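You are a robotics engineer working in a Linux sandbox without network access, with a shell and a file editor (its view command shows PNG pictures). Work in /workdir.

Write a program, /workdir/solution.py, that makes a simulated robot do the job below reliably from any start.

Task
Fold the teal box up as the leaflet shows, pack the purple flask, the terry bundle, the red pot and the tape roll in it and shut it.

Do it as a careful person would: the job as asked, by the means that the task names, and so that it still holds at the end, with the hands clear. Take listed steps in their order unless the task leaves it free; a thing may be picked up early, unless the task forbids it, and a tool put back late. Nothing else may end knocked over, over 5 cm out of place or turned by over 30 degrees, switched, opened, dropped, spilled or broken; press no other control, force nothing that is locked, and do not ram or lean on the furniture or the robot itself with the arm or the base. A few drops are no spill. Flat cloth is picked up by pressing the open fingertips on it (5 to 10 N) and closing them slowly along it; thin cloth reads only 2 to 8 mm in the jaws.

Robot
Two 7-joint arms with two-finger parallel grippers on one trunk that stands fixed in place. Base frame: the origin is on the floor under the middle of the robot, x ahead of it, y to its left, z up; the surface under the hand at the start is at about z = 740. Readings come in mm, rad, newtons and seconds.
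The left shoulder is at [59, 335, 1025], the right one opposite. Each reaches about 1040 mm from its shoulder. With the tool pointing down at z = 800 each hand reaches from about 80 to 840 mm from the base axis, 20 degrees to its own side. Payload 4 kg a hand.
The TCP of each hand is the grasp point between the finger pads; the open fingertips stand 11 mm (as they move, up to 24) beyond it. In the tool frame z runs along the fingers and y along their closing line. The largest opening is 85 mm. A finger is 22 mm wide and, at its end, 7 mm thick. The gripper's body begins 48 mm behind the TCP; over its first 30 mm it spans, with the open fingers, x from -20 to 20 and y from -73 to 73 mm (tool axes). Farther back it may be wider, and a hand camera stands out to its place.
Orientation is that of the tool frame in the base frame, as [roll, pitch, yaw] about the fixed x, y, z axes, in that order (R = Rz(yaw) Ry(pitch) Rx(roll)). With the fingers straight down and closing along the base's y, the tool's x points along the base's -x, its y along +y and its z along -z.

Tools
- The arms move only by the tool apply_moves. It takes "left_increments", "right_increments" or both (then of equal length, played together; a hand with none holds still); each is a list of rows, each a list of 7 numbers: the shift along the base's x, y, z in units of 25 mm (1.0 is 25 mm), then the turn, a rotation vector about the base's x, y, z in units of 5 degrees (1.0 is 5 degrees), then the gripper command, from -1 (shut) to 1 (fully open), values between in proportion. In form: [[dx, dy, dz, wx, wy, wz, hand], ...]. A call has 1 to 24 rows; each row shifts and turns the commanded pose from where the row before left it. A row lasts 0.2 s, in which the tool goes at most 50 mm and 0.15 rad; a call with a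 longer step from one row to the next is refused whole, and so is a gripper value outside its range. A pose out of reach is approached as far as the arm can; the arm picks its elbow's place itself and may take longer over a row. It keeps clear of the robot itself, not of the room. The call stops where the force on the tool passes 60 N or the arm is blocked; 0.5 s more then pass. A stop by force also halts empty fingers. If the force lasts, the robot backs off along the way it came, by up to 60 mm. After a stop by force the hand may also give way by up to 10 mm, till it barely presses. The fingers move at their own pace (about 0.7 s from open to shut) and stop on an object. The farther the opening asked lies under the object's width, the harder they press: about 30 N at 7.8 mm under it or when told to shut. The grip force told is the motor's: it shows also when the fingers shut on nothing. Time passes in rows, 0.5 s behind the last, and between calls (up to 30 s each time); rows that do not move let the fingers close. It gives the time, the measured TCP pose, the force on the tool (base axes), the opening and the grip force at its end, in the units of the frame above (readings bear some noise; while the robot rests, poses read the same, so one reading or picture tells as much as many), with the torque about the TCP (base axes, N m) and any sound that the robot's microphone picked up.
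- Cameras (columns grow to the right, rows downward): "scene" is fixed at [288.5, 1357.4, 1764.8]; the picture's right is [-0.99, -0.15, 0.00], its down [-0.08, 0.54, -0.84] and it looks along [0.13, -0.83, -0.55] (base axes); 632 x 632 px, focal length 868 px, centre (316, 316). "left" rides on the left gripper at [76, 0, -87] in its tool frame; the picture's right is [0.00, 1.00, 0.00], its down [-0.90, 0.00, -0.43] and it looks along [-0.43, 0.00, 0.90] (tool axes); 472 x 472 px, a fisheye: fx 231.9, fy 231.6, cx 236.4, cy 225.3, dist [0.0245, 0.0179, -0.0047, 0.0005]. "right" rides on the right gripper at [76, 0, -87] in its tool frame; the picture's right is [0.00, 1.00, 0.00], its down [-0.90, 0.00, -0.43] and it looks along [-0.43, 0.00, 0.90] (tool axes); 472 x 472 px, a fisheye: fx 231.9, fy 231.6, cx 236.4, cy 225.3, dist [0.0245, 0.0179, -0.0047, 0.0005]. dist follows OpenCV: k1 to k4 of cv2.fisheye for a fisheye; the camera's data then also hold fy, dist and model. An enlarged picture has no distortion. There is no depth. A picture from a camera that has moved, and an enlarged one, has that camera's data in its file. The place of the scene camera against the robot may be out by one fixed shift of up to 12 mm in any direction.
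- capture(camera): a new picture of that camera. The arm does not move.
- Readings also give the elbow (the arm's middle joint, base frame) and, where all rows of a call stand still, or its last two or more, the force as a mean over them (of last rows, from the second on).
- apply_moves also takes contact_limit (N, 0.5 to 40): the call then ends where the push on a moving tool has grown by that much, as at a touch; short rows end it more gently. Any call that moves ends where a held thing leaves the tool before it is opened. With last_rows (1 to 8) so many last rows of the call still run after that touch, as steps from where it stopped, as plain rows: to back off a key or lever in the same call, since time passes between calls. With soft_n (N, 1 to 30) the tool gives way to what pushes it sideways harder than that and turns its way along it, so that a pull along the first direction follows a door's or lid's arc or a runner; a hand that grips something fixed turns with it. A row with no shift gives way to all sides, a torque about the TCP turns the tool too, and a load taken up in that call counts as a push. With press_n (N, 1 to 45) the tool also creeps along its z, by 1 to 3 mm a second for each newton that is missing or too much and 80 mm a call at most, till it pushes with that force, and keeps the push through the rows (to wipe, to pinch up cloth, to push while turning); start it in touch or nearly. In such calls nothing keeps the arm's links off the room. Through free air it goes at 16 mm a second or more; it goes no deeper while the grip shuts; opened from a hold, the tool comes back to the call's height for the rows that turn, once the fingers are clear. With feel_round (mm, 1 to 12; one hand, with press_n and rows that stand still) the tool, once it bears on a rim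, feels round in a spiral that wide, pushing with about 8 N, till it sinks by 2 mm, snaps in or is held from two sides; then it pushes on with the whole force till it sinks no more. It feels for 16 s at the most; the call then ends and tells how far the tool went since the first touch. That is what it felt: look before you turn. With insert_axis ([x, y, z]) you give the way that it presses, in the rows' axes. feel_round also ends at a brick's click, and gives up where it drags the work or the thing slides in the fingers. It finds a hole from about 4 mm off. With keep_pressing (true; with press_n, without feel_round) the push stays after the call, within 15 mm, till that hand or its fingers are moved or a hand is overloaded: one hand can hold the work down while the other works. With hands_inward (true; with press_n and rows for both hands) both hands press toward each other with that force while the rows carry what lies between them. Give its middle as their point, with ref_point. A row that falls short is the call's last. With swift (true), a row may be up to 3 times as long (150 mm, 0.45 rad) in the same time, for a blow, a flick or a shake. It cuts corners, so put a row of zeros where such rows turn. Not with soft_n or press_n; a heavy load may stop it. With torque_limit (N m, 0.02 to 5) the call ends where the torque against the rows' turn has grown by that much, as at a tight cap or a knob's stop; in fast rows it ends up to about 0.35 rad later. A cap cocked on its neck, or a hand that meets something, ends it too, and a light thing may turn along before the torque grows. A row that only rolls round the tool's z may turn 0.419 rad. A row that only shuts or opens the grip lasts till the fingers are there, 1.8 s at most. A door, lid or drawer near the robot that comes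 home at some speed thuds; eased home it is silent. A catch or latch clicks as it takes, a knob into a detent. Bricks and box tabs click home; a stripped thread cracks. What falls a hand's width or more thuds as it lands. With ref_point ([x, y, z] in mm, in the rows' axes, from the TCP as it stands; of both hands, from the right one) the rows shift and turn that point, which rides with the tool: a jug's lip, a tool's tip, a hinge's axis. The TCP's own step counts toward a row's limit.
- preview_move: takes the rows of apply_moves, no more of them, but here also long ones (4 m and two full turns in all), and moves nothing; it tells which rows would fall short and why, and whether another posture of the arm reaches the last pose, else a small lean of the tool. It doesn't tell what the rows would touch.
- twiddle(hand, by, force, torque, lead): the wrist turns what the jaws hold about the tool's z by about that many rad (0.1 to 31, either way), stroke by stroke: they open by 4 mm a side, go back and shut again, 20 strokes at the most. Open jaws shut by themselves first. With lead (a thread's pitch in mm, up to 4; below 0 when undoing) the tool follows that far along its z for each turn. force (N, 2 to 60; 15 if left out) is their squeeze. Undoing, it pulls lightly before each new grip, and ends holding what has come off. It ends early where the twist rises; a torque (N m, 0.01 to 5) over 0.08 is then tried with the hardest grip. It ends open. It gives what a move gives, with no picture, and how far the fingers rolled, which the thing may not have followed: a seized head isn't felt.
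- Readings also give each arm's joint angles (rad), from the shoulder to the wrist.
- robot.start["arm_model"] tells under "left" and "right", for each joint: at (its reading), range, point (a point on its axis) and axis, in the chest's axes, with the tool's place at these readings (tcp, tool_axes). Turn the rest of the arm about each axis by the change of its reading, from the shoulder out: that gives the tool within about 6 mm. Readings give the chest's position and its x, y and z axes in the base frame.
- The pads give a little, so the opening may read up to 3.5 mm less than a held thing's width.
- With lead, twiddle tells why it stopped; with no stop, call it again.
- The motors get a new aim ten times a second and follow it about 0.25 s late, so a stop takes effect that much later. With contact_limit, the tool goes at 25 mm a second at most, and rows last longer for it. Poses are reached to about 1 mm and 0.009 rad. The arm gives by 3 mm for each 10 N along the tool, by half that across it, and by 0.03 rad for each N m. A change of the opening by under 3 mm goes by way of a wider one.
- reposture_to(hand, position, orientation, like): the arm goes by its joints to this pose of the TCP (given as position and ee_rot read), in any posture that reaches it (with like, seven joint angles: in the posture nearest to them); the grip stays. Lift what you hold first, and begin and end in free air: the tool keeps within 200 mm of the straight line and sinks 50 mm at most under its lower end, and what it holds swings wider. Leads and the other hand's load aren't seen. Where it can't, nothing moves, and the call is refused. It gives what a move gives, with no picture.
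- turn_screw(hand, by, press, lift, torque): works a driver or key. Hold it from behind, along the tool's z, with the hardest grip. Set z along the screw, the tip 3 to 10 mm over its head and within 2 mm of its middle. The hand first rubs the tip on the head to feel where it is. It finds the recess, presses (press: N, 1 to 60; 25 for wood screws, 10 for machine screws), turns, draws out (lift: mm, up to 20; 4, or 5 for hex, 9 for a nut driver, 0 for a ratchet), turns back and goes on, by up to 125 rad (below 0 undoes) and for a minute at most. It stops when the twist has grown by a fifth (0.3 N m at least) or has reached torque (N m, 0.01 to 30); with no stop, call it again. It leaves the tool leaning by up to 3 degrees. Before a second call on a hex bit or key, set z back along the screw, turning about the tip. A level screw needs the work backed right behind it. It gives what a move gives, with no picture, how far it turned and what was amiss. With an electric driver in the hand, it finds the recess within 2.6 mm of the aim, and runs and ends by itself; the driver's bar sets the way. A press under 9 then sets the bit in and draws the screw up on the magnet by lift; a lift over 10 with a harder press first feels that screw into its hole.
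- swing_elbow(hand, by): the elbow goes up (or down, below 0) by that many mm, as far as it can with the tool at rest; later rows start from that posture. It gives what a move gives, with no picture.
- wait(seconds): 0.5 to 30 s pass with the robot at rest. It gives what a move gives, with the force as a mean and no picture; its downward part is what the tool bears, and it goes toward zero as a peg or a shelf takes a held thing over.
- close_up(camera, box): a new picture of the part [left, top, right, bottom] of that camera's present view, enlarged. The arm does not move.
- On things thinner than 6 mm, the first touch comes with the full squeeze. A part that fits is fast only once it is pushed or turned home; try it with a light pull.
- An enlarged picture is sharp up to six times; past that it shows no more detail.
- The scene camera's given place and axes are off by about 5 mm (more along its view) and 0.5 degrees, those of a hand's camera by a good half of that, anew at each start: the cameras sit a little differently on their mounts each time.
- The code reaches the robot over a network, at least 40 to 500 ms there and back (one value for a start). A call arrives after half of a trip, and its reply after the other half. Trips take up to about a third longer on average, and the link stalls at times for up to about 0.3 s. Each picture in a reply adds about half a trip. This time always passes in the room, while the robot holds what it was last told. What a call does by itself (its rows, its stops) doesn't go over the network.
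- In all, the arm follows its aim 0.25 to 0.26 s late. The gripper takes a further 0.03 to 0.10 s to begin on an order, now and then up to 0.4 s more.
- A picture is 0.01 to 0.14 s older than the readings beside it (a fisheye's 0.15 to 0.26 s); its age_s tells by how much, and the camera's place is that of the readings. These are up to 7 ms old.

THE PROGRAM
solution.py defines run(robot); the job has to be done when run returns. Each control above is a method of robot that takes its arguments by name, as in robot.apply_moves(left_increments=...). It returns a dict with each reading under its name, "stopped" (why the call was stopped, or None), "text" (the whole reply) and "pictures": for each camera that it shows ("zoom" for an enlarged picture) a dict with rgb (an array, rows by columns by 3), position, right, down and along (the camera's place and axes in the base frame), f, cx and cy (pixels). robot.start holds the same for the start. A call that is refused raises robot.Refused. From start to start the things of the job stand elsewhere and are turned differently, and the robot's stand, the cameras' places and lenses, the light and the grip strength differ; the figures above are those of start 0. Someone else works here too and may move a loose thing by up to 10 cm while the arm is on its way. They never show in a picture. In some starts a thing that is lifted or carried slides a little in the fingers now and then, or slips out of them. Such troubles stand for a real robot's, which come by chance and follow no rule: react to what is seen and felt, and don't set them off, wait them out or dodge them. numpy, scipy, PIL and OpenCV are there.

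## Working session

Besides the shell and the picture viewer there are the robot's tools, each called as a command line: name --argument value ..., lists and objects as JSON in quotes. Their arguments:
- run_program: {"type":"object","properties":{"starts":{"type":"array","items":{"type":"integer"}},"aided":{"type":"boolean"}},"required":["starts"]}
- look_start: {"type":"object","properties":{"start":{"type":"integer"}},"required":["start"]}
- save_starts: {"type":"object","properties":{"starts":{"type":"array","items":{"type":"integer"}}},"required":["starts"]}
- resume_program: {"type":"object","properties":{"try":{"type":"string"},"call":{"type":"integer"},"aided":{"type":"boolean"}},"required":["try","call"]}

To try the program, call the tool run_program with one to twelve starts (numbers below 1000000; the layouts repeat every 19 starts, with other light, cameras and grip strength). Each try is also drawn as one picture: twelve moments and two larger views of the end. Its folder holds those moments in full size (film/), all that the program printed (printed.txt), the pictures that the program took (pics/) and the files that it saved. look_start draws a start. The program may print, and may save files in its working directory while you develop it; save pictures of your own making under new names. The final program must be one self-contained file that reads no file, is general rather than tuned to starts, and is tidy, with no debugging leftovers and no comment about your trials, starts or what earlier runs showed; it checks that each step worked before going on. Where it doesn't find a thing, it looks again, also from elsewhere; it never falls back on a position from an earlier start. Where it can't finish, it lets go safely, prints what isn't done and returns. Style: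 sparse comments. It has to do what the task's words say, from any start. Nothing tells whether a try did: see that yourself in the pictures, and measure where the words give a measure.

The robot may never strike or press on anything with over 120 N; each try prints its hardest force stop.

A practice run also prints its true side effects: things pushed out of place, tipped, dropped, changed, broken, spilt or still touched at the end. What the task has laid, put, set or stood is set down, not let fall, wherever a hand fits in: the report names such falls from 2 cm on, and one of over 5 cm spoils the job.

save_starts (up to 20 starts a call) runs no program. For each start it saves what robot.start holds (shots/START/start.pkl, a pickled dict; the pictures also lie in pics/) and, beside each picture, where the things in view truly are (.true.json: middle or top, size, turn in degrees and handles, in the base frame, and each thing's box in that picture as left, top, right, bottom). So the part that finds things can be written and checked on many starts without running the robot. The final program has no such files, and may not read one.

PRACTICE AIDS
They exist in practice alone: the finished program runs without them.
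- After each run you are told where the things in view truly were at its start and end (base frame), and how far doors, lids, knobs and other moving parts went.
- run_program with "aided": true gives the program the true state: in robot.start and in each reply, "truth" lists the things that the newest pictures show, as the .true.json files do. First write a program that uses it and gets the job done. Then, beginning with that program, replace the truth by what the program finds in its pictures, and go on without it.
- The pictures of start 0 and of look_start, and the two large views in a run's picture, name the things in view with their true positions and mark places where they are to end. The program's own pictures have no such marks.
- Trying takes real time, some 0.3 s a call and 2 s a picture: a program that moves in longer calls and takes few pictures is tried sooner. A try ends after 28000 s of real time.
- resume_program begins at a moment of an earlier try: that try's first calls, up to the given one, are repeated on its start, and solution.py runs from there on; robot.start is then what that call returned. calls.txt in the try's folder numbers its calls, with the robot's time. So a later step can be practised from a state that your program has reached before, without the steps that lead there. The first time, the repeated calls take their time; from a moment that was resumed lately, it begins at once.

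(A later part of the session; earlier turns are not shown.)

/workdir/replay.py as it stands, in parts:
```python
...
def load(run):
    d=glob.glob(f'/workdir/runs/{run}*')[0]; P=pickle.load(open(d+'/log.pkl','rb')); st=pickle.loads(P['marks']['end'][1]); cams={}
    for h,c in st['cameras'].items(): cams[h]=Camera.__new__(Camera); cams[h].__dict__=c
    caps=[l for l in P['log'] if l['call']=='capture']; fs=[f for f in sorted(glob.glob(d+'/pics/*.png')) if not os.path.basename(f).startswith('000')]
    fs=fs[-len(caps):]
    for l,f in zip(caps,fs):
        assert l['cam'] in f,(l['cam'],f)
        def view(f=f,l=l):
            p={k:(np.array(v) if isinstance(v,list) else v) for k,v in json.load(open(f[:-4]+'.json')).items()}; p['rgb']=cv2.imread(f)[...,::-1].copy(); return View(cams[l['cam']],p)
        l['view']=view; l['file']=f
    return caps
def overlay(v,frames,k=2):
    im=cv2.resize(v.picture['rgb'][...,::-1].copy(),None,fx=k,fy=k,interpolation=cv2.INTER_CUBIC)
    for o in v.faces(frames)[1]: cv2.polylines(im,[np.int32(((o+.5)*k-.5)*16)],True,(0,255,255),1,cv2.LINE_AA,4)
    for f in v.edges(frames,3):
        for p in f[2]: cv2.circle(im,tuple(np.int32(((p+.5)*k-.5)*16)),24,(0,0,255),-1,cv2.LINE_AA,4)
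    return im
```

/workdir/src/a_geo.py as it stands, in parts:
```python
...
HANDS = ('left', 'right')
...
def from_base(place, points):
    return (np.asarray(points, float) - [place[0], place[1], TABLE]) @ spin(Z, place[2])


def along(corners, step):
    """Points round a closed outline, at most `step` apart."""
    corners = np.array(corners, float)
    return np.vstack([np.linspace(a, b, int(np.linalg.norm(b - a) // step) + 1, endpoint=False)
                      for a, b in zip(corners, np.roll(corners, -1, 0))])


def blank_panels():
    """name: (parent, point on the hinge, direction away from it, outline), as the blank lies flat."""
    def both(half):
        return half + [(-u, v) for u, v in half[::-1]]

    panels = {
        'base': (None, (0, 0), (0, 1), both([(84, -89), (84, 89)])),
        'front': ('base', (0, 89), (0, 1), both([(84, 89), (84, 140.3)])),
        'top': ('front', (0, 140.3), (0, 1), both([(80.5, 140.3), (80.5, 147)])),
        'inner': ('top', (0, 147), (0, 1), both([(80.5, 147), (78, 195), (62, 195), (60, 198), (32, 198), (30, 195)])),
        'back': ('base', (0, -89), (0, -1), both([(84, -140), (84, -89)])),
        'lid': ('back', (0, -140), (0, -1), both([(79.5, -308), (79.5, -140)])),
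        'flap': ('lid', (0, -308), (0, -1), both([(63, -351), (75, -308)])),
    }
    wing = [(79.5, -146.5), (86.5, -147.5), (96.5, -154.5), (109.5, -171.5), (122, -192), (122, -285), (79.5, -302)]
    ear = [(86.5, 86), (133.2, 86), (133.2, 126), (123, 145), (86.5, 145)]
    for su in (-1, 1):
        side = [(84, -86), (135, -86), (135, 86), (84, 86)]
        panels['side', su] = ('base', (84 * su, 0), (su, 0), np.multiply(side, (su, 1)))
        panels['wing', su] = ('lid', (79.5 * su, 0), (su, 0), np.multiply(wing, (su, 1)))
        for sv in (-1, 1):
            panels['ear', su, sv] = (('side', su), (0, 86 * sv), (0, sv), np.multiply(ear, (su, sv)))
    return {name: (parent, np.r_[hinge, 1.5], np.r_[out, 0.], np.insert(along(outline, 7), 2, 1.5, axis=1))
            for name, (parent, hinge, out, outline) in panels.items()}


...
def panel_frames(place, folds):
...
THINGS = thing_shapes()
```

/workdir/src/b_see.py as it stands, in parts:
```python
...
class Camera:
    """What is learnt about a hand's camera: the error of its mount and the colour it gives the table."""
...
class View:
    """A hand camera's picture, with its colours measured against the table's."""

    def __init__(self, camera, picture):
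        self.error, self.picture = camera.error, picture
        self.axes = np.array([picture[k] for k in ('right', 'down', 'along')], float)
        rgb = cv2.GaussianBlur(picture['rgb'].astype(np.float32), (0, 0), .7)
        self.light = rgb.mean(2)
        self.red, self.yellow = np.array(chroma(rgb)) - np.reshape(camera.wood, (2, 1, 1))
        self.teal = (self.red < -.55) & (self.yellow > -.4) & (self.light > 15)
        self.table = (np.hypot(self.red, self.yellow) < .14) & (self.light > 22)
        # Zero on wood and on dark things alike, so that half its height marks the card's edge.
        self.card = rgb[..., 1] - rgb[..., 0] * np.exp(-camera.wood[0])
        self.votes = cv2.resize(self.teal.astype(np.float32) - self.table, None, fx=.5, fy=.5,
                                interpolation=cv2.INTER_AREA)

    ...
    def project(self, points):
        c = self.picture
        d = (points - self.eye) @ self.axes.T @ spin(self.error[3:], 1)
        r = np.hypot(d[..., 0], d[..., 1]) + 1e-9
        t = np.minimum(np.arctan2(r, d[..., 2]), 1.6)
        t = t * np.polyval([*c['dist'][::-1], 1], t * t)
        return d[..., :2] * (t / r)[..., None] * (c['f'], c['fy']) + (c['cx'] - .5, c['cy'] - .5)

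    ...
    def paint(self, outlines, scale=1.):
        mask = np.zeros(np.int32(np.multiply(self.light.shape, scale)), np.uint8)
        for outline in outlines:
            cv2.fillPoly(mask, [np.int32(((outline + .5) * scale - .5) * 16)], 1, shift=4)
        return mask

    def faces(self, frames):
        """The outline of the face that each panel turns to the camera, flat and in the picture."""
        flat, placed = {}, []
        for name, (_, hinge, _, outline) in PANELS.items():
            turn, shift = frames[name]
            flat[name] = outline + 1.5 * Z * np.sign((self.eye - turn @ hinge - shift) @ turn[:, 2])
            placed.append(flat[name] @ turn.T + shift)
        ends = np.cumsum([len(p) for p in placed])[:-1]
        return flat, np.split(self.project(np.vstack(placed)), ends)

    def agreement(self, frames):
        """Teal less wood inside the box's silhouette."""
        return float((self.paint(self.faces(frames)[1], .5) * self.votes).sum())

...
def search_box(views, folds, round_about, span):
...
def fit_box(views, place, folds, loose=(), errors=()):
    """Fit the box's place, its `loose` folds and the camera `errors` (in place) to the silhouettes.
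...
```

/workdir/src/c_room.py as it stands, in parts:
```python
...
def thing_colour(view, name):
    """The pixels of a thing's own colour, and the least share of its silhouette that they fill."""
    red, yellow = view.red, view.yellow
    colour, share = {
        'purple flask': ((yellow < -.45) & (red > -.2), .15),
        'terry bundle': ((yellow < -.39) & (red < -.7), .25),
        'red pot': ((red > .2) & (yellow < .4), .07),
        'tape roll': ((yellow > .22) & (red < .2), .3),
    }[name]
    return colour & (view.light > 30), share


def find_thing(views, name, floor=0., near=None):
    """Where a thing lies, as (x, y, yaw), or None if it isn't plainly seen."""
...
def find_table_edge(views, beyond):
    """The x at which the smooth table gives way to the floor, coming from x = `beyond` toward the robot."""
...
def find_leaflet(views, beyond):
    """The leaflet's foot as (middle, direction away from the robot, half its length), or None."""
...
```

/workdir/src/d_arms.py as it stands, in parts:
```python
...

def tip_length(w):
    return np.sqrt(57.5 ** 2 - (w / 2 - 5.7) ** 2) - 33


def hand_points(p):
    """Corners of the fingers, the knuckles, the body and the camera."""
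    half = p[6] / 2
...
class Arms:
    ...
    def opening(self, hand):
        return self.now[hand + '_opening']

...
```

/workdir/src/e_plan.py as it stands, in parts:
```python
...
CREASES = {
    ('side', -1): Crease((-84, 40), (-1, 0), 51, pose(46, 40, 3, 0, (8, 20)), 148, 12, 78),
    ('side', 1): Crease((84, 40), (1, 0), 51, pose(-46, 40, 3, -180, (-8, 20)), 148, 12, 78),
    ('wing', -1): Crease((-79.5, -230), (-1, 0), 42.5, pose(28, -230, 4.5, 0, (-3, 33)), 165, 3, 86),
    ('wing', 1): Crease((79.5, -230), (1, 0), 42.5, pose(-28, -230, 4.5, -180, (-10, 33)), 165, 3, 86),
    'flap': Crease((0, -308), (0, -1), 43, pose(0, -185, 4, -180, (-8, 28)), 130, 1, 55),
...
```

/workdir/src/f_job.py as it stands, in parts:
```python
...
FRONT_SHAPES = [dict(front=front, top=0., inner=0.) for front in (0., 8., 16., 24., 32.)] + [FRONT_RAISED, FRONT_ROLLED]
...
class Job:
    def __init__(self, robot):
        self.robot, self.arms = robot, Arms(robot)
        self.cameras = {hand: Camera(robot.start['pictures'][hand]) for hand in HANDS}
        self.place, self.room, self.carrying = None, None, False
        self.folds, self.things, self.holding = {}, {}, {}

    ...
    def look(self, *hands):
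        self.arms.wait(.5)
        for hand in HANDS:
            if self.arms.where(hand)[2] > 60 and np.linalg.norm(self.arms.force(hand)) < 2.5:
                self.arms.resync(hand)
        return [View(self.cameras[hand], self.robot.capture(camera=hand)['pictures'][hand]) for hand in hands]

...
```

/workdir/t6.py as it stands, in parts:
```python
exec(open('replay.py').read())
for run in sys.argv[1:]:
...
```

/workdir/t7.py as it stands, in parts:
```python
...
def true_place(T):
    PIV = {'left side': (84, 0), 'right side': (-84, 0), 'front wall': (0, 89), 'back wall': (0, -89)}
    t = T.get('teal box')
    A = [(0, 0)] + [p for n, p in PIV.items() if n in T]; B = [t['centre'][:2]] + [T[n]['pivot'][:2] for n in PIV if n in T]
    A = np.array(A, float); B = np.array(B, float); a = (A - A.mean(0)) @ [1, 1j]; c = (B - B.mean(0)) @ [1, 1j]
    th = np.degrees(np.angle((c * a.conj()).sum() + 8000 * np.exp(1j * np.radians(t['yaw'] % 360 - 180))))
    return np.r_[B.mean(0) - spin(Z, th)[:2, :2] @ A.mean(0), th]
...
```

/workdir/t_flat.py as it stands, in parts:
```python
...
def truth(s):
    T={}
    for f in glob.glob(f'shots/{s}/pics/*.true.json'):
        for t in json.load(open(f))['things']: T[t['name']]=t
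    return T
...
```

View /workdir/pics/m.png

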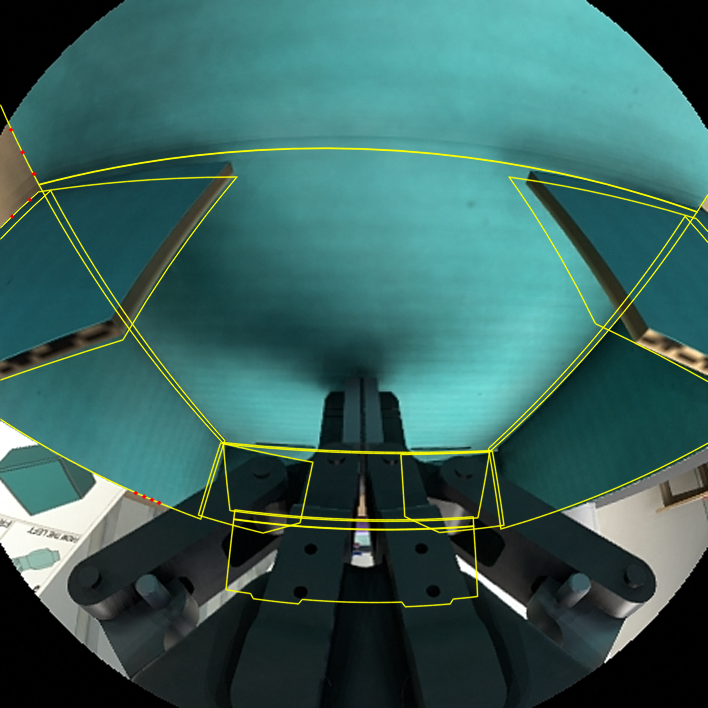

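View /workdir/runs/039_start19/film.png

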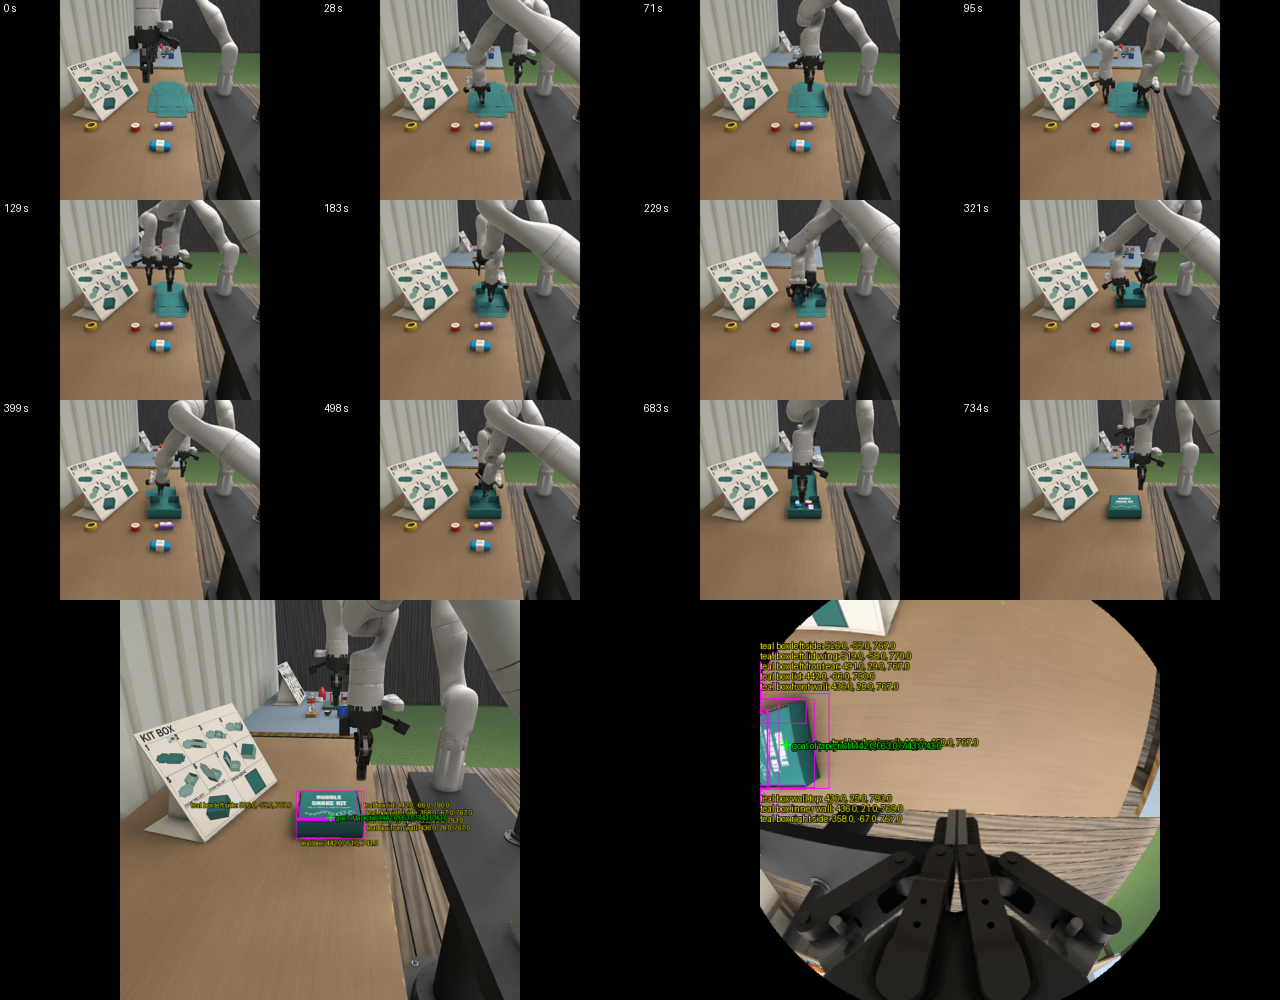

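```bash
cd /workdir; cat > t8.py <<'E'
from replay import *
from t7 import true_place
caps=load('039_start25'); ims=[]
for l in caps:
    if l['n'] in (159,160):
        v=l['view'](); st=l['state']; T=l['truth']; p=true_place(T)
        print(l['n'],l['cam'],st['place']-p,{k:round(a) for k,a in st['folds'].items()})
        sc=[v.agreement(panel_frames(st['place'],{**st['folds'],**s})) for s in FRONT_SHAPES]; print(np.round(sc)); s=FRONT_SHAPES[int(np.argmax(sc))]
        pl,fo,sp,c=fit_box([v],st['place'],{**st['folds'],**s},[n for n in CREASES if n in st['folds']]+['front'])
        fr=panel_frames(pl,fo); ins=v.votes[v.paint(v.faces(fr)[1],.5)>0]
        print((pl-p).round(1),sp.round(1),c,(ins<-.9).sum(),(ins>.9).sum())
        ims.append(overlay(v,fr,1)); ims.append(np.uint8(np.dstack([v.teal,v.table,0*v.teal])*255))
    if l['n'] in (13,16):
        v=l['view'](); print(l['n'],{k:t['centre'] for k,t in l['truth'].items() if k in THINGS},{k:find_thing([v],k) for k in THINGS})
        ims.append(v.picture['rgb'][...,::-1]); 
for l in load('039_start19'):
    if l['n'] in range(303,325):
        v=l['view'](); print(l['n'],{k:t['centre'] for k,t in l['truth'].items() if k=='tape roll'},find_thing([v],'tape roll'))
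        if l['n'] in (307,319,320): ims.append(v.picture['rgb'][...,::-1])
while len(ims)%3: ims.append(ims[0]*0)
cv2.imwrite('pics/m.png',np.vstack([np.hstack(ims[i:i+3]) for i in range(0,len(ims),3)]))
E
python3 t8.py
```

```text
13 {'purple flask': [466.0, 246.0, 753.0], 'terry bundle': [593.0, 171.0, 754.0], 'red pot': [435.0, -18.0, 752.0], 'tape roll': [503.0, 140.0, 749.0]} {'purple flask': array([459.5, 249. , 365. ]), 'terry bundle': array([606., 176.,  81.]), 'red pot': array([459., 250.,   0.]), 'tape roll': None}
16 {'purple flask': [466.0, 246.0, 753.0], 'terry bundle': [593.0, 171.0, 754.0], 'red pot': [435.0, -18.0, 752.0], 'tape roll': [503.0, 140.0, 749.0]} {'purple flask': array([458. , 245.5,   8. ]), 'terry bundle': None, 'red pot': array([436., -19., -10.]), 'tape roll': array([503.5, 140. ,  48. ])}
160 left [0.32208416 1.33914686 0.00419395] {('side', -1): 88, ('side', 1): 85, ('ear', -1, -1): 90, ('ear', 1, -1): 90, ('ear', -1, 1): 94, ('ear', 1, 1): 90}
[2524. 2396. 2104. 1704. 1249. -352. -358.]
[ 0.2  1.5 -0. ] [0.6 0.3 0.2] 84 1650 4250
303 {'tape roll': [775.0, 137.0, 749.0]} [772.5 135.    0. ]
307 {'tape roll': [775.0, 137.0, 749.0]} [774. 137.  16.]
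316 {'tape roll': [711.0, 136.0, 749.0]} [713. 134. -17.]
319 {'tape roll': [711.0, 136.0, 749.0]} [712. 135.   0.]
```

View /workdir/pics/m.png

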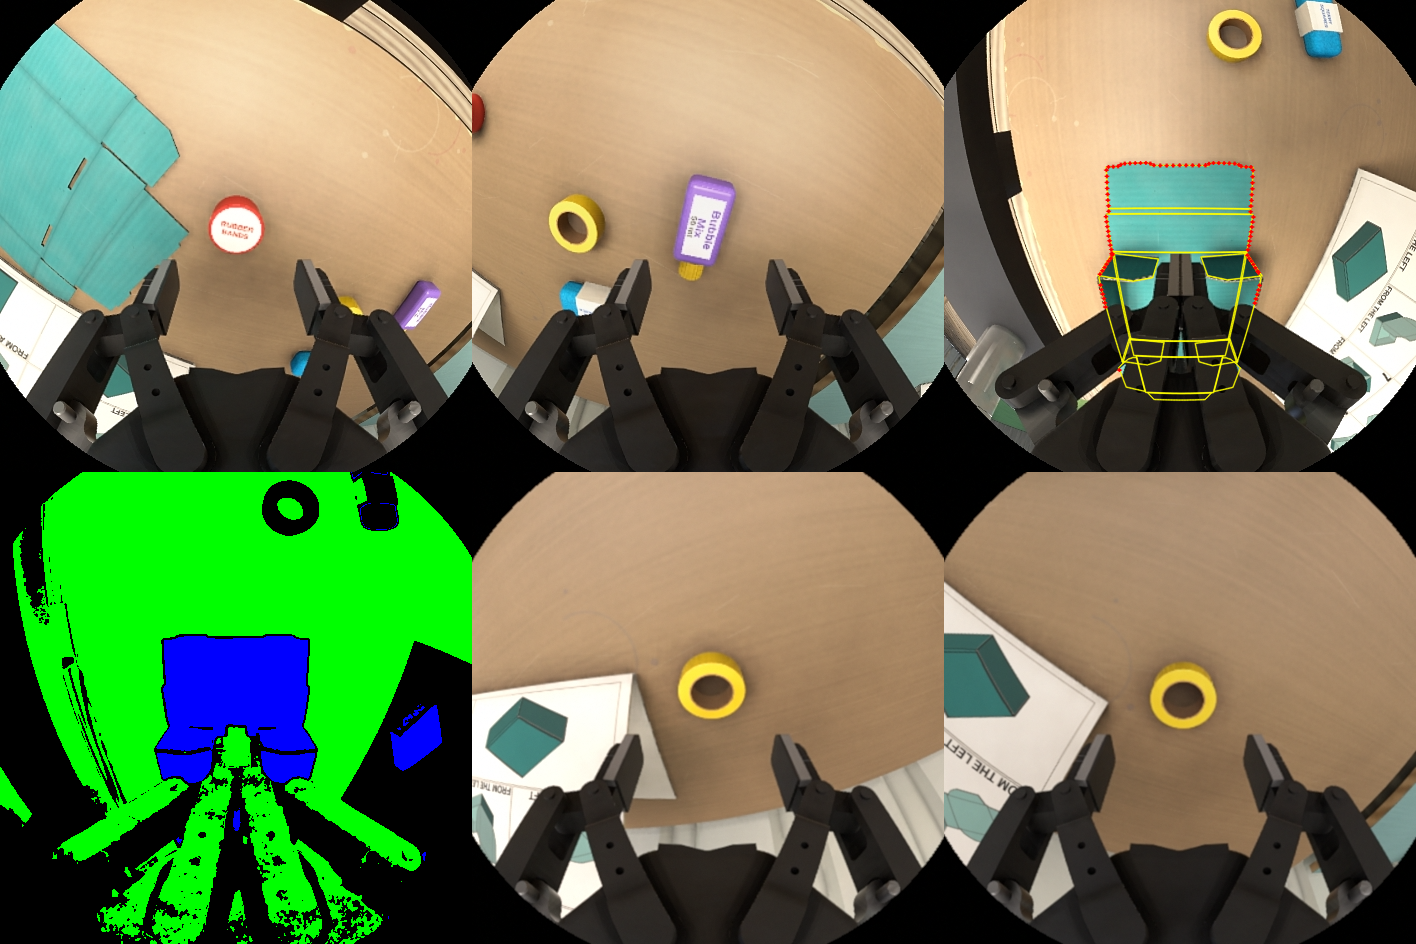

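save_starts --starts '[100,101,102,103,104,105,106,107,108,109,110,111,112,113,114,115,116,117,118,119]'

```text
shots/100: start.pkl, pics/000_scene.true.json, pics/000_right.true.json, pics/000_left.true.json
shots/101: start.pkl, pics/000_scene.true.json, pics/000_right.true.json, pics/000_left.true.json
shots/102: start.pkl, pics/000_scene.true.json, pics/000_right.true.json, pics/000_left.true.json
shots/103: start.pkl, pics/000_scene.true.json, pics/000_right.true.json, pics/000_left.true.json
shots/104: start.pkl, pics/000_scene.true.json, pics/000_right.true.json, pics/000_left.true.json
shots/105: start.pkl, pics/000_scene.true.json, pics/000_right.true.json, pics/000_left.true.json
shots/106: start.pkl, pics/000_scene.true.json, pics/000_right.true.json, pics/000_left.true.json
shots/107: start.pkl, pics/000_scene.true.json, pics/000_right.true.json, pics/000_left.true.json
shots/108: start.pkl, pics/000_scene.true.json, pics/000_right.true.json, pics/000_left.true.json
shots/109: start.pkl, pics/000_scene.true.json, pics/000_right.true.json, pics/000_left.true.json
shots/110: start.pkl, pics/000_scene.true.json, pics/000_right.true.json, pics/000_left.true.json
shots/111: start.pkl, pics/000_scene.true.json, pics/000_right.true.json, pics/000_left.true.json
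shots/112: start.pkl, pics/000_scene.true.json, pics/000_right.true.json, pics/000_left.true.json
shots/113: start.pkl, pics/000_scene.true.json, pics/000_right.true.json, pics/000_left.true.json
shots/114: start.pkl, pics/000_scene.true.json, pics/000_right.true.json, pics/000_left.true.json
shots/115: start.pkl, pics/000_scene.true.json, pics/000_right.true.json, pics/000_left.true.json
shots/116: start.pkl, pics/000_scene.true.json, pics/000_right.true.json, pics/000_left.true.json
shots/117: start.pkl, pics/000_scene.true.json, pics/000_right.true.json, pics/000_left.true.json
shots/118: start.pkl, pics/000_scene.true.json, pics/000_right.true.json, pics/000_left.true.json
shots/119: start.pkl, pics/000_scene.true.json, pics/000_right.true.json, pics/000_left.true.json
```

```bash
cd /workdir; ls shots; cat t_flat.py t3.py; python3 - <<'E'
import pickle
L=pickle.load(open('runs/039_start25/log.pkl','rb'))['log']
print([l for l in L if l['n']==160][0]['r'].keys())
E
```

```text
0
1
10
100
101
102
103
104
105
106
107
108
109
11
110
111
112
113
114
115
116
117
118
119
12
13
14
15
16
17
18
2
3
4
5
6
7
8
9
import pickle,json,glob,time,sys
exec(open('src/a_geo.py').read()+open('src/b_see.py').read())
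def truth(s):
    T={}
    for f in glob.glob(f'shots/{s}/pics/*.true.json'):
        for t in json.load(open(f))['things']: T[t['name']]=t
    return T
def overlay(v,frames,k=2,edges=None):
    im=cv2.resize(v.picture['rgb'][...,::-1].copy(),None,fx=k,fy=k,interpolation=cv2.INTER_CUBIC)
    for o in v.faces(frames)[1]: cv2.polylines(im,[np.int32(((o+.5)*k-.5)*16)],True,(0,255,255),1,cv2.LINE_AA,4)
    for f in v.edges(frames,3):
        for p in f[2]: cv2.circle(im,tuple(np.int32(((p+.5)*k-.5)*16)),24,(0,0,255),-1,cv2.LINE_AA,4)
    return im
if __name__=='__main__':
  out={}
  for s in range(19):
    S=pickle.load(open(f'shots/{s}/start.pkl','rb')); T=truth(s); b=T['teal box']
    E={h:np.zeros(6) for h in HANDS}; V=[View(h,S['pictures'][h],E[h]) for h in HANDS]
    t0=time.time(); p=search_box(V,{},(500,-140,-10),(130,160,40)); t1=time.time()
    q,f,sp,n=fit_box(V,p,{},errors=list(E.values())); tr=np.r_[b['centre'][:2],b['yaw']%360-180]
    print(s,(p-tr).round(1),(q-tr).round(1),sp.round(2),n,E['left'].round(1),E['right'].round(1),[round(float(v.wood),2) for v in V],round(t1-t0,1),round(time.time()-t1,1))
    out[s]=(q,E)
    if s==0: cv2.imwrite('pics/o.png',overlay(V[1],panel_frames(q,{}),3))
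  pickle.dump(out,open('flat.pkl','wb'))
from t_flat import *
exec(open('src/c_room.py').read())
for s in range(19):
    S=pickle.load(open(f'shots/{s}/start.pkl','rb')); T=truth(s); b=T['teal box']
    V=[View(Camera(S['pictures'][h]),S['pictures'][h]) for h in HANDS]; t0=time.time()
    p=search_box(V,{},(500,-140,-10),(130,160,40)); q,f,sp,n=fit_box(V,p,{},errors=[v.error for v in V])
    o=f"{s} {(q-np.r_[b['centre'][:2],b['yaw']%360-180]).round(1)} {n} edge {find_table_edge(V,q[0])}"; L=find_leaflet(V,q[0]+60); o+=f' leaf {L and (L[0].round().tolist(),float(L[1]),round(L[2]))}'
    for n in THINGS:
        p=find_thing(V,n); t=T[n]
        o+=' | '+('None' if p is None else str(np.r_[from_base((*t['centre'][:2],t['yaw']),[p[0],p[1],740])[:2],(p[2]-t['yaw']+90)%180-90 if n[0] in 'pt' and n[1]!='a' else 0].round().astype(int)))
    print(o,round(time.time()-t0,1))
dict_keys(['stopped', 'text', 'taken'])
```

```bash
cd /workdir; cat > t9.py <<'E'
from t_flat import *
exec(open('src/c_room.py').read())
import os
ims=[];rows=[]
for s in sorted(map(int,os.listdir('shots'))):
    S=pickle.load(open(f'shots/{s}/start.pkl','rb')); T=truth(s)
    for h in HANDS:
        c=Camera(S['pictures'][h]); v=View(c,S['pictures'][h])
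        g=v.light[400:460,215:260]; 
        tl=np.median(v.light[v.table&(np.arange(472)[:,None]<300)])
        rows.append((s,h,*np.round(c.wood,2),round(tl),round(np.percentile(g,90)/tl,2)))
        if h=='left' and s>=100: ims.append(cv2.resize(S['pictures'][h]['rgb'][...,::-1],(280,280),interpolation=cv2.INTER_AREA))
R=np.array([r[2:] for r in rows],float); print(np.percentile(R,[0,5,50,95,100],axis=0).round(2))
cv2.imwrite('pics/m.png',np.vstack([np.hstack(ims[i:i+5]) for i in range(0,20,5)]))
E
python3 t9.py
```

```text
[[1.1000e-01 2.0000e-01 7.5000e+01 1.5000e-01]
 [1.4000e-01 2.2000e-01 9.3000e+01 1.6000e-01]
 [2.0000e-01 2.7000e-01 1.2250e+02 2.4000e-01]
 [2.5000e-01 3.4000e-01 1.5615e+02 3.4000e-01]
 [2.8000e-01 3.6000e-01 1.7700e+02 3.6000e-01]]
```

View /workdir/pics/m.png

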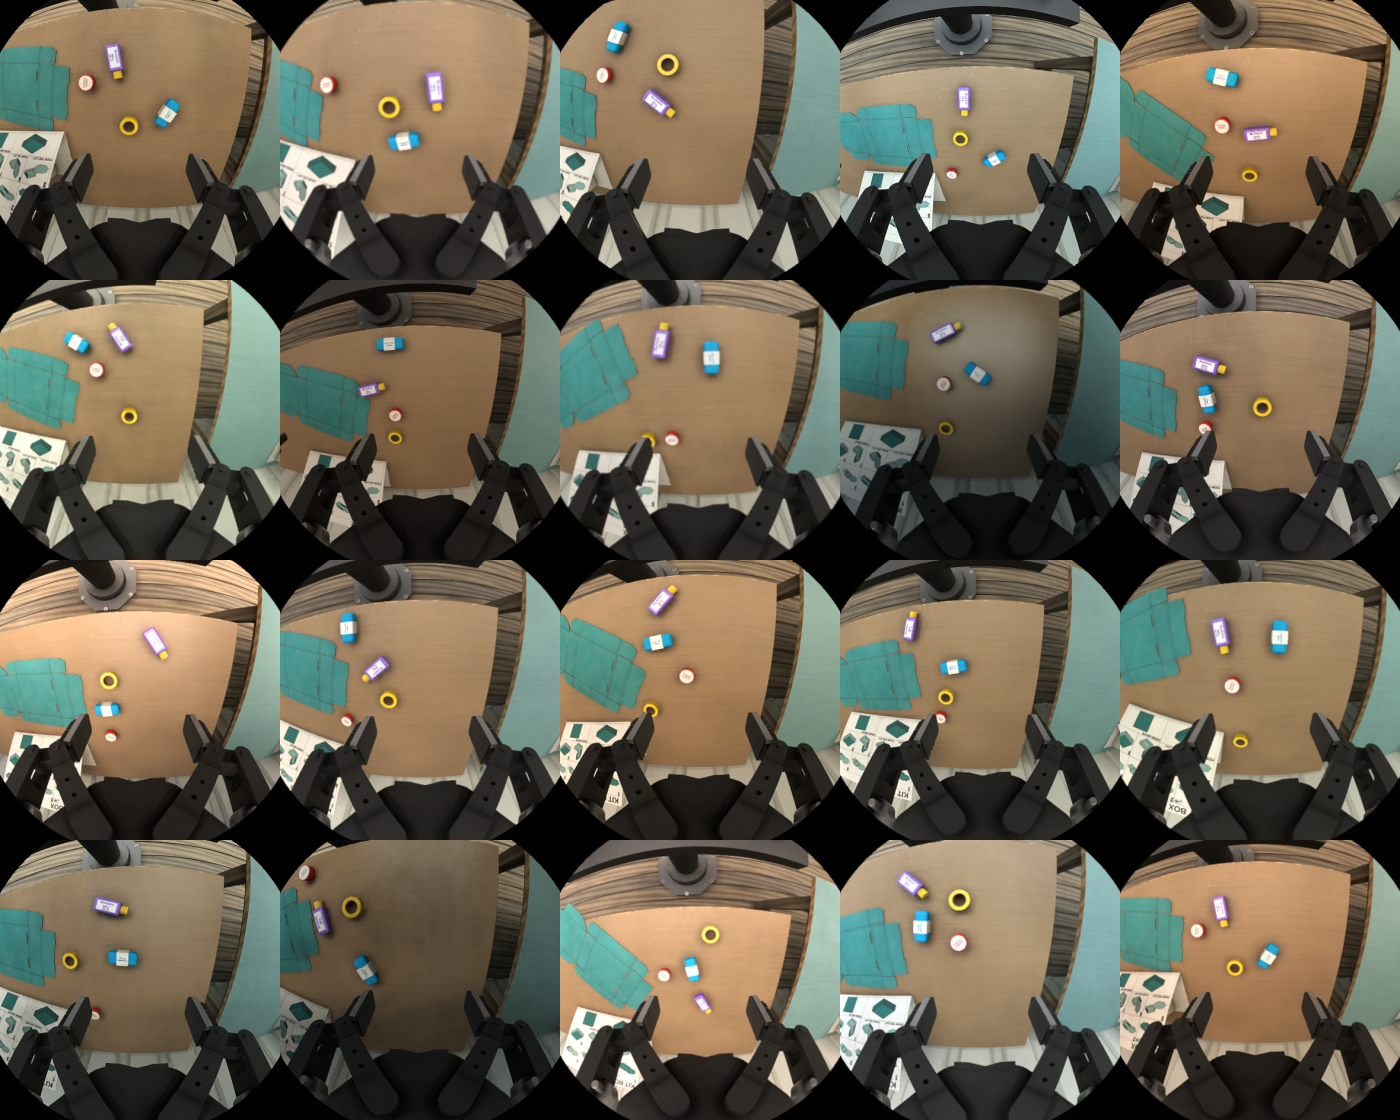

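```bash
cd /workdir; python3 - <<'E'
def edit(p,*pairs):
    s=open(p).read()
    for a,b in pairs:
        assert s.count(a)==1,(a,s.count(a)); s=s.replace(a,b)
    open(p,'w').write(s)
edit('src/d_arms.py',('''def tip_length(w):
    return np.sqrt(57.5 ** 2 - (w / 2 - 5.7) ** 2) - 33


''',''))
edit('src/a_geo.py',('''def blank_panels():''','''def tip_length(w):
    """How far the fingertips stand beyond the TCP at this opening."""
    return np.sqrt(57.5 ** 2 - (w / 2 - 5.7) ** 2) - 33


def blank_panels():'''))
edit('src/b_see.py',('''    def __init__(self, camera, picture):
        self.error, self.picture''','''    def __init__(self, camera, picture, opening):
        self.error, self.picture'''),
('''        self.teal = (self.red < -.55) & (self.yellow > -.4) & (self.light > 15)
        self.table = (np.hypot(self.red, self.yellow) < .14) & (self.light > 22)
''','''        self.light[self.fingers(opening)] = 0
        self.teal = (self.red < -.55) & (self.yellow > -.4) & (self.light > 15)
        self.table = (np.hypot(self.red, self.yellow) < .14) & (self.light > 22)
'''),
('''    def faces(self, frames):''','''    def fingers(self, opening):
        """The pixels that the camera's own gripper covers."""
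        y, z = opening / 2, tip_length(opening)
        finger = [(11, y, z), (11, y + 7, z), (11, y + 14, z - 24), (11, y, z - 40)]
        links = [(14, y, z - 36), (14, y + 14, z - 24), (14, y + 30, z - 45), (14, 70, -66), (20, 70, -85), (38, 0, -70), (20, 0, -56)]
        mount = np.array([(0, 1, 0), (-.9, 0, -.43), (-.43, 0, .9)]).T @ self.axes
        outlines = []
        for part, side in product((finger, links), (-1, 1)):
            points = np.vstack([along(part, 10) * (face, side, 1) for face in (-1, 1)]) - (76, 0, -87)
            outlines.append(cv2.convexHull(np.float32(self.project(self.eye + points @ mount)))[:, 0])
        return cv2.dilate(self.paint(outlines), np.ones((9, 9))) > 0

    def faces(self, frames):'''))
edit('src/c_room.py',("((red > .2) & (yellow < .4), .07)","((red > .2) & (yellow > -.3) & (yellow < .4), .07)"))
edit('src/f_job.py',("        return [View(self.cameras[hand], self.robot.capture(camera=hand)['pictures'][hand]) for hand in hands]",
"        return [View(self.cameras[hand], self.robot.capture(camera=hand)['pictures'][hand], self.arms.opening(hand)) for hand in hands]"))
edit('replay.py',("return View(cams[l['cam']],p)","return View(cams[l['cam']],p,l['w'])"),
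("    caps=[l for l in P['log']","    w={h:85 for h in HANDS}\n    for l in P['log']:\n        w={h:l['r'].get(h+'_opening',w[h]) for h in HANDS}; l['w']=w.get(l['cam'])\n    caps=[l for l in P['log']"))
E
cat > t10.py <<'E'
from replay import *
ims=[]
def show(v,w):
    im=v.picture['rgb'][...,::-1].copy(); c,_=cv2.findContours(v.fingers(w).astype(np.uint8),cv2.RETR_LIST,cv2.CHAIN_APPROX_NONE); cv2.drawContours(im,c,-1,(0,0,255),1); ims.append(im)
for run,ns in (('039_start25',(13,160,135)),('039_start19',(307,90))):
    for l in load(run):
        if l['n'] in ns: show(l['view'](),l['w']); print(l['n'],l['w'])
for s,h in ((117,'left'),(101,'left'),(103,'right')):
    S=pickle.load(open(f'shots/{s}/start.pkl','rb')); p=S['pictures'][h]; show(View(Camera(p),p,85),85)
ims=ims[:6]
cv2.imwrite('pics/m.png',np.vstack([np.hstack(ims[i:i+3]) for i in range(0,len(ims),3)]))
E
python3 t10.py
```

```text
13 67.8
160 0.0
307 73.2
```

View /workdir/pics/m.png

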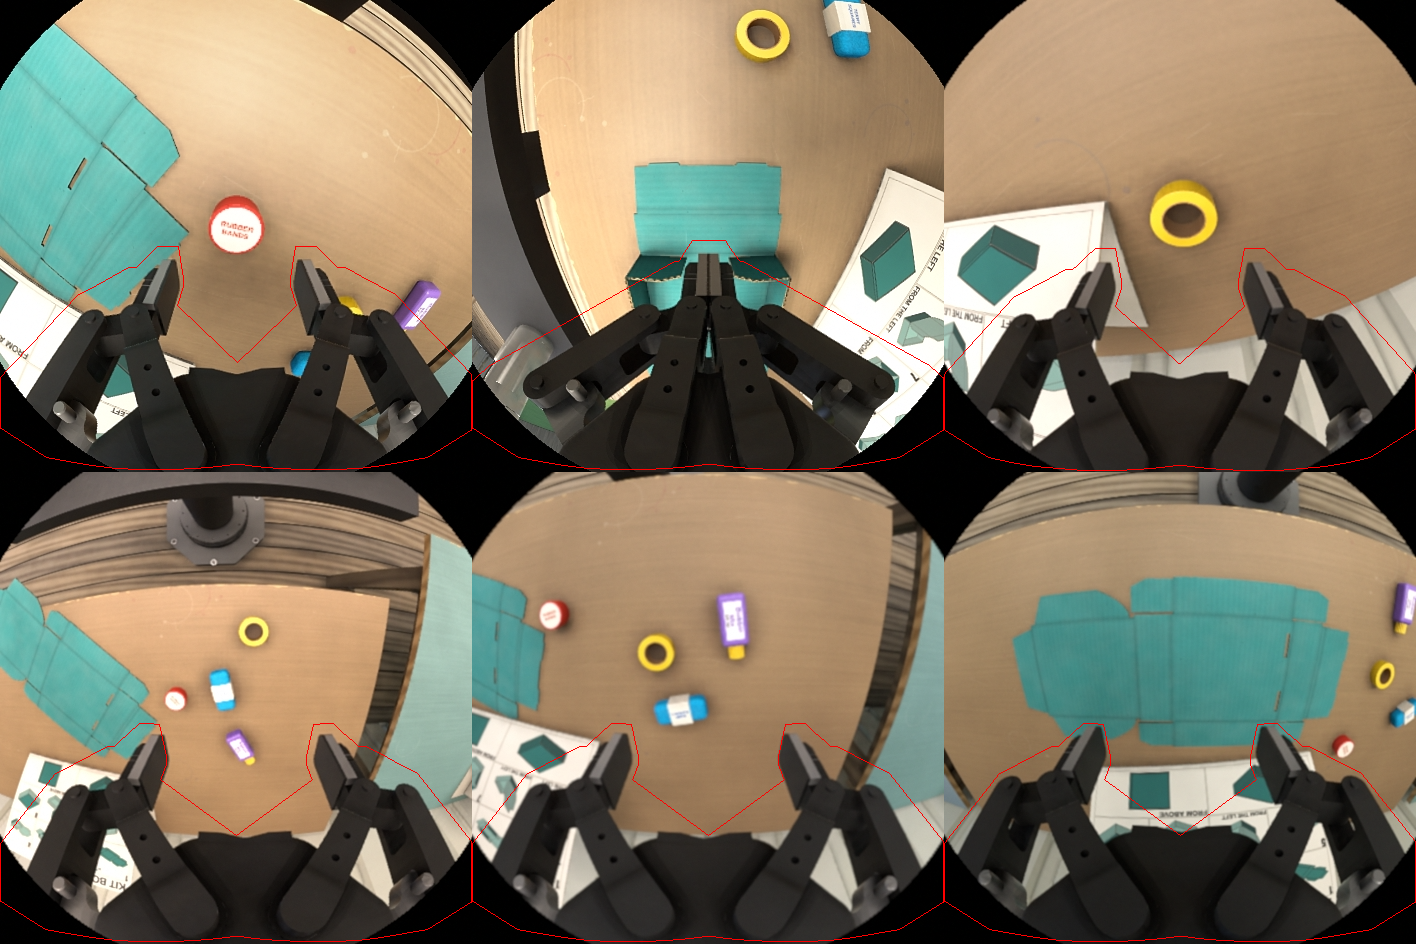

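```bash
cd /workdir; cat > ed.py <<'E'
def edit(p,*pairs):
    s=open('/workdir/'+p).read()
    for a,b in pairs:
        assert s.count(a)==1,(a,s.count(a)); s=s.replace(a,b)
    open('/workdir/'+p,'w').write(s)
E
python3 - <<'E'
from ed import edit
edit('src/b_see.py',('''        finger = [(11, y, z), (11, y + 7, z), (11, y + 14, z - 24), (11, y, z - 40)]
        links = [(14, y, z - 36), (14, y + 14, z - 24), (14, y + 30, z - 45), (14, 70, -66), (20, 70, -85), (38, 0, -70), (20, 0, -56)]
''','''        finger = [(9, y, z - 3), (9, y + 7, z - 3), (9, y + 14, z - 40), (9, y, z - 40)]
        links = [(14, y, z - 48), (8, y + 14, z - 38), (8, y + 26, z - 48), (8, 68, -72), (20, 68, -85), (38, 0, -78), (20, 0, -64)]
'''),("np.ones((9, 9))","np.ones((7, 7))"))
E
python3 t10.py
cat > t3.py <<'E'
from t_flat import *
import os
exec(open('src/c_room.py').read())
for s in (list(map(int,sys.argv[1:])) or sorted(map(int,os.listdir('shots')))):
    S=pickle.load(open(f'shots/{s}/start.pkl','rb')); T=truth(s); b=T['teal box']
    V=[View(Camera(S['pictures'][h]),S['pictures'][h],85) for h in HANDS]; t0=time.time()
    p=search_box(V,{},(500,-140,-10),(130,160,40)); q,f,sp,n=fit_box(V,p,{},errors=[v.error for v in V])
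    ins=np.concatenate([v.votes[v.paint(v.faces(panel_frames(q,{}))[1],.5)>0] for v in V])
    o=f"{s} L{s%19} {(q-np.r_[b['centre'][:2],b['yaw']%360-180]).round().astype(int)} n{n} w{(ins<-.9).sum()/(ins>.9).sum():.3f} e{find_table_edge(V,q[0]-60)}"; L=find_leaflet(V,q[0]+60); o+=f' {L and (*L[0].round().astype(int).tolist(),float(L[1]),round(L[2]))}'
    for n in THINGS:
        p=find_thing(V,n); t=T.get(n)
        if t is None: o+=f' {n[:3]} hidden {p}'; continue
        if p is None: o+=f' {n[:3]} None'; continue
        e=np.r_[from_base((*t['centre'][:2],t['yaw']),[p[0],p[1],740])[:2]+(8*(n[0]=='p'),0),(p[2]-t['yaw']+90)%180-90 if n[0] in 'pt' and n[1]!='a' else 0]
        if np.abs(e).max()>7: o+=f' {n[:3]} {e.round().astype(int)}'
    print(o)
E
python3 t3.py | sort -k2,2V
```

```text
13 67.8
160 0.0
307 73.2
0 L0 [0 1 0] n320 w0.000 e298.0 (693, -121, -14.5, 215)
114 L0 [-2  4  0] n322 w0.000 e295.0 (691, -119, -14.5, 214)
1 L1 [ 1 -1 -1] n373 w0.000 e301.0 (710, -238, -13.0, 212)
115 L1 [ 1 -1  0] n366 w0.000 e298.0 (709, -237, -12.5, 212)
116 L2 [-2  0  1] n335 w0.000 e298.0 (721, -121, -18.0, 211)
2 L2 [-2  3  0] n379 w0.000 e295.0 (719, -123, -18.5, 218)
117 L3 [ 1 -1  0] n367 w0.000 e349.0 (785, -346, -6.0, 213)
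3 L3 [ 2 -1  0] n336 w0.000 e352.0 (785, -334, -6.0, 219)
118 L4 [3 1 0] n371 w0.000 e250.0 (710, -144, 3.5, 216)
4 L4 [ 0  0 -1] n396 w0.000 e247.0 (707, -143, 3.0, 211)
100 L5 [-2  0  0] n350 w0.000 e247.0 (586, -234, -0.5, 213)
119 L5 [-1 -1  0] n363 w0.000 e247.0 (587, -231, -1.0, 213)
5 L5 [0 1 0] n396 w0.000 e247.0 (586, -234, -0.5, 216)
101 L6 [-1 -2  0] n307 w0.000 e247.0 (629, -196, -10.5, 211)
6 L6 [1 2 0] n325 w0.000 e250.0 (631, -198, -10.5, 216)
102 L7 [ 0 -1  0] n341 w0.000 e196.0 (650, -280, -5.5, 211)
7 L7 [-4  2  0] n360 w0.000 eNone (648, -282, -5.5, 211)
103 L8 [-3  0  0] n401 w0.000 e343.0 (761, -257, 4.5, 212)
8 L8 [2 2 1] n363 w0.000 e349.0 (766, -261, 5.0, 214)
104 L9 [4 0 0] n350 w0.000 e349.0 (838, -31, -4.5, 211)
9 L9 [0 1 0] n352 w0.000 e349.0 (828, -117, -4.0, 294)
10 L10 [ 0 -1  0] n390 w0.000 e247.0 (686, -96, -6.5, 212)
105 L10 [-3  2  0] n391 w0.000 e247.0 (681, -96, -6.5, 214)
106 L11 [3 2 0] n412 w0.000 e301.0 (803, -67, -3.0, 211)
11 L11 [-1  2  0] n345 w0.000 e295.0 (794, -139, -3.5, 283)
107 L12 [2 0 0] n373 w0.000 e301.0 (765, -131, 3.5, 211)
12 L12 [0 1 0] n382 w0.000 e298.0 (765, -131, 4.0, 212)
108 L13 [0 0 0] n368 w0.000 e199.0 (639, -162, -4.0, 213)
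13 L13 [ 3 -3  0] n280 w0.000 e202.0 (642, -163, -3.5, 212)
109 L14 [0 1 0] n368 w0.000 e298.0 (773, -92, 1.0, 212)
14 L14 [ 4 -2  1] n399 w0.000 e301.0 (778, -92, 0.5, 211)
110 L15 [-2 -1  0] n367 w0.000 e346.0 (791, -215, 3.0, 241)
15 L15 [3 1 0] n339 w0.000 e352.0 (793, -165, 3.5, 222)
111 L16 [ 1 -1  0] n381 w0.000 e298.0 (756, -215, -14.0, 210)
16 L16 [ 3 -2  0] n407 w0.000 e301.0 (759, -214, -14.5, 214)
112 L17 [1 1 1] n388 w0.000 e250.0 (731, -87, 6.0, 214)
17 L17 [3 0 1] n393 w0.000 e250.0 (732, -87, 6.0, 211)
113 L18 [-1  0  0] n414 w0.000 e298.0 (698, -195, -1.5, 225)
18 L18 [ 1 -1  0] n415 w0.000 e298.0 (701, -201, -2.0, 237)
```

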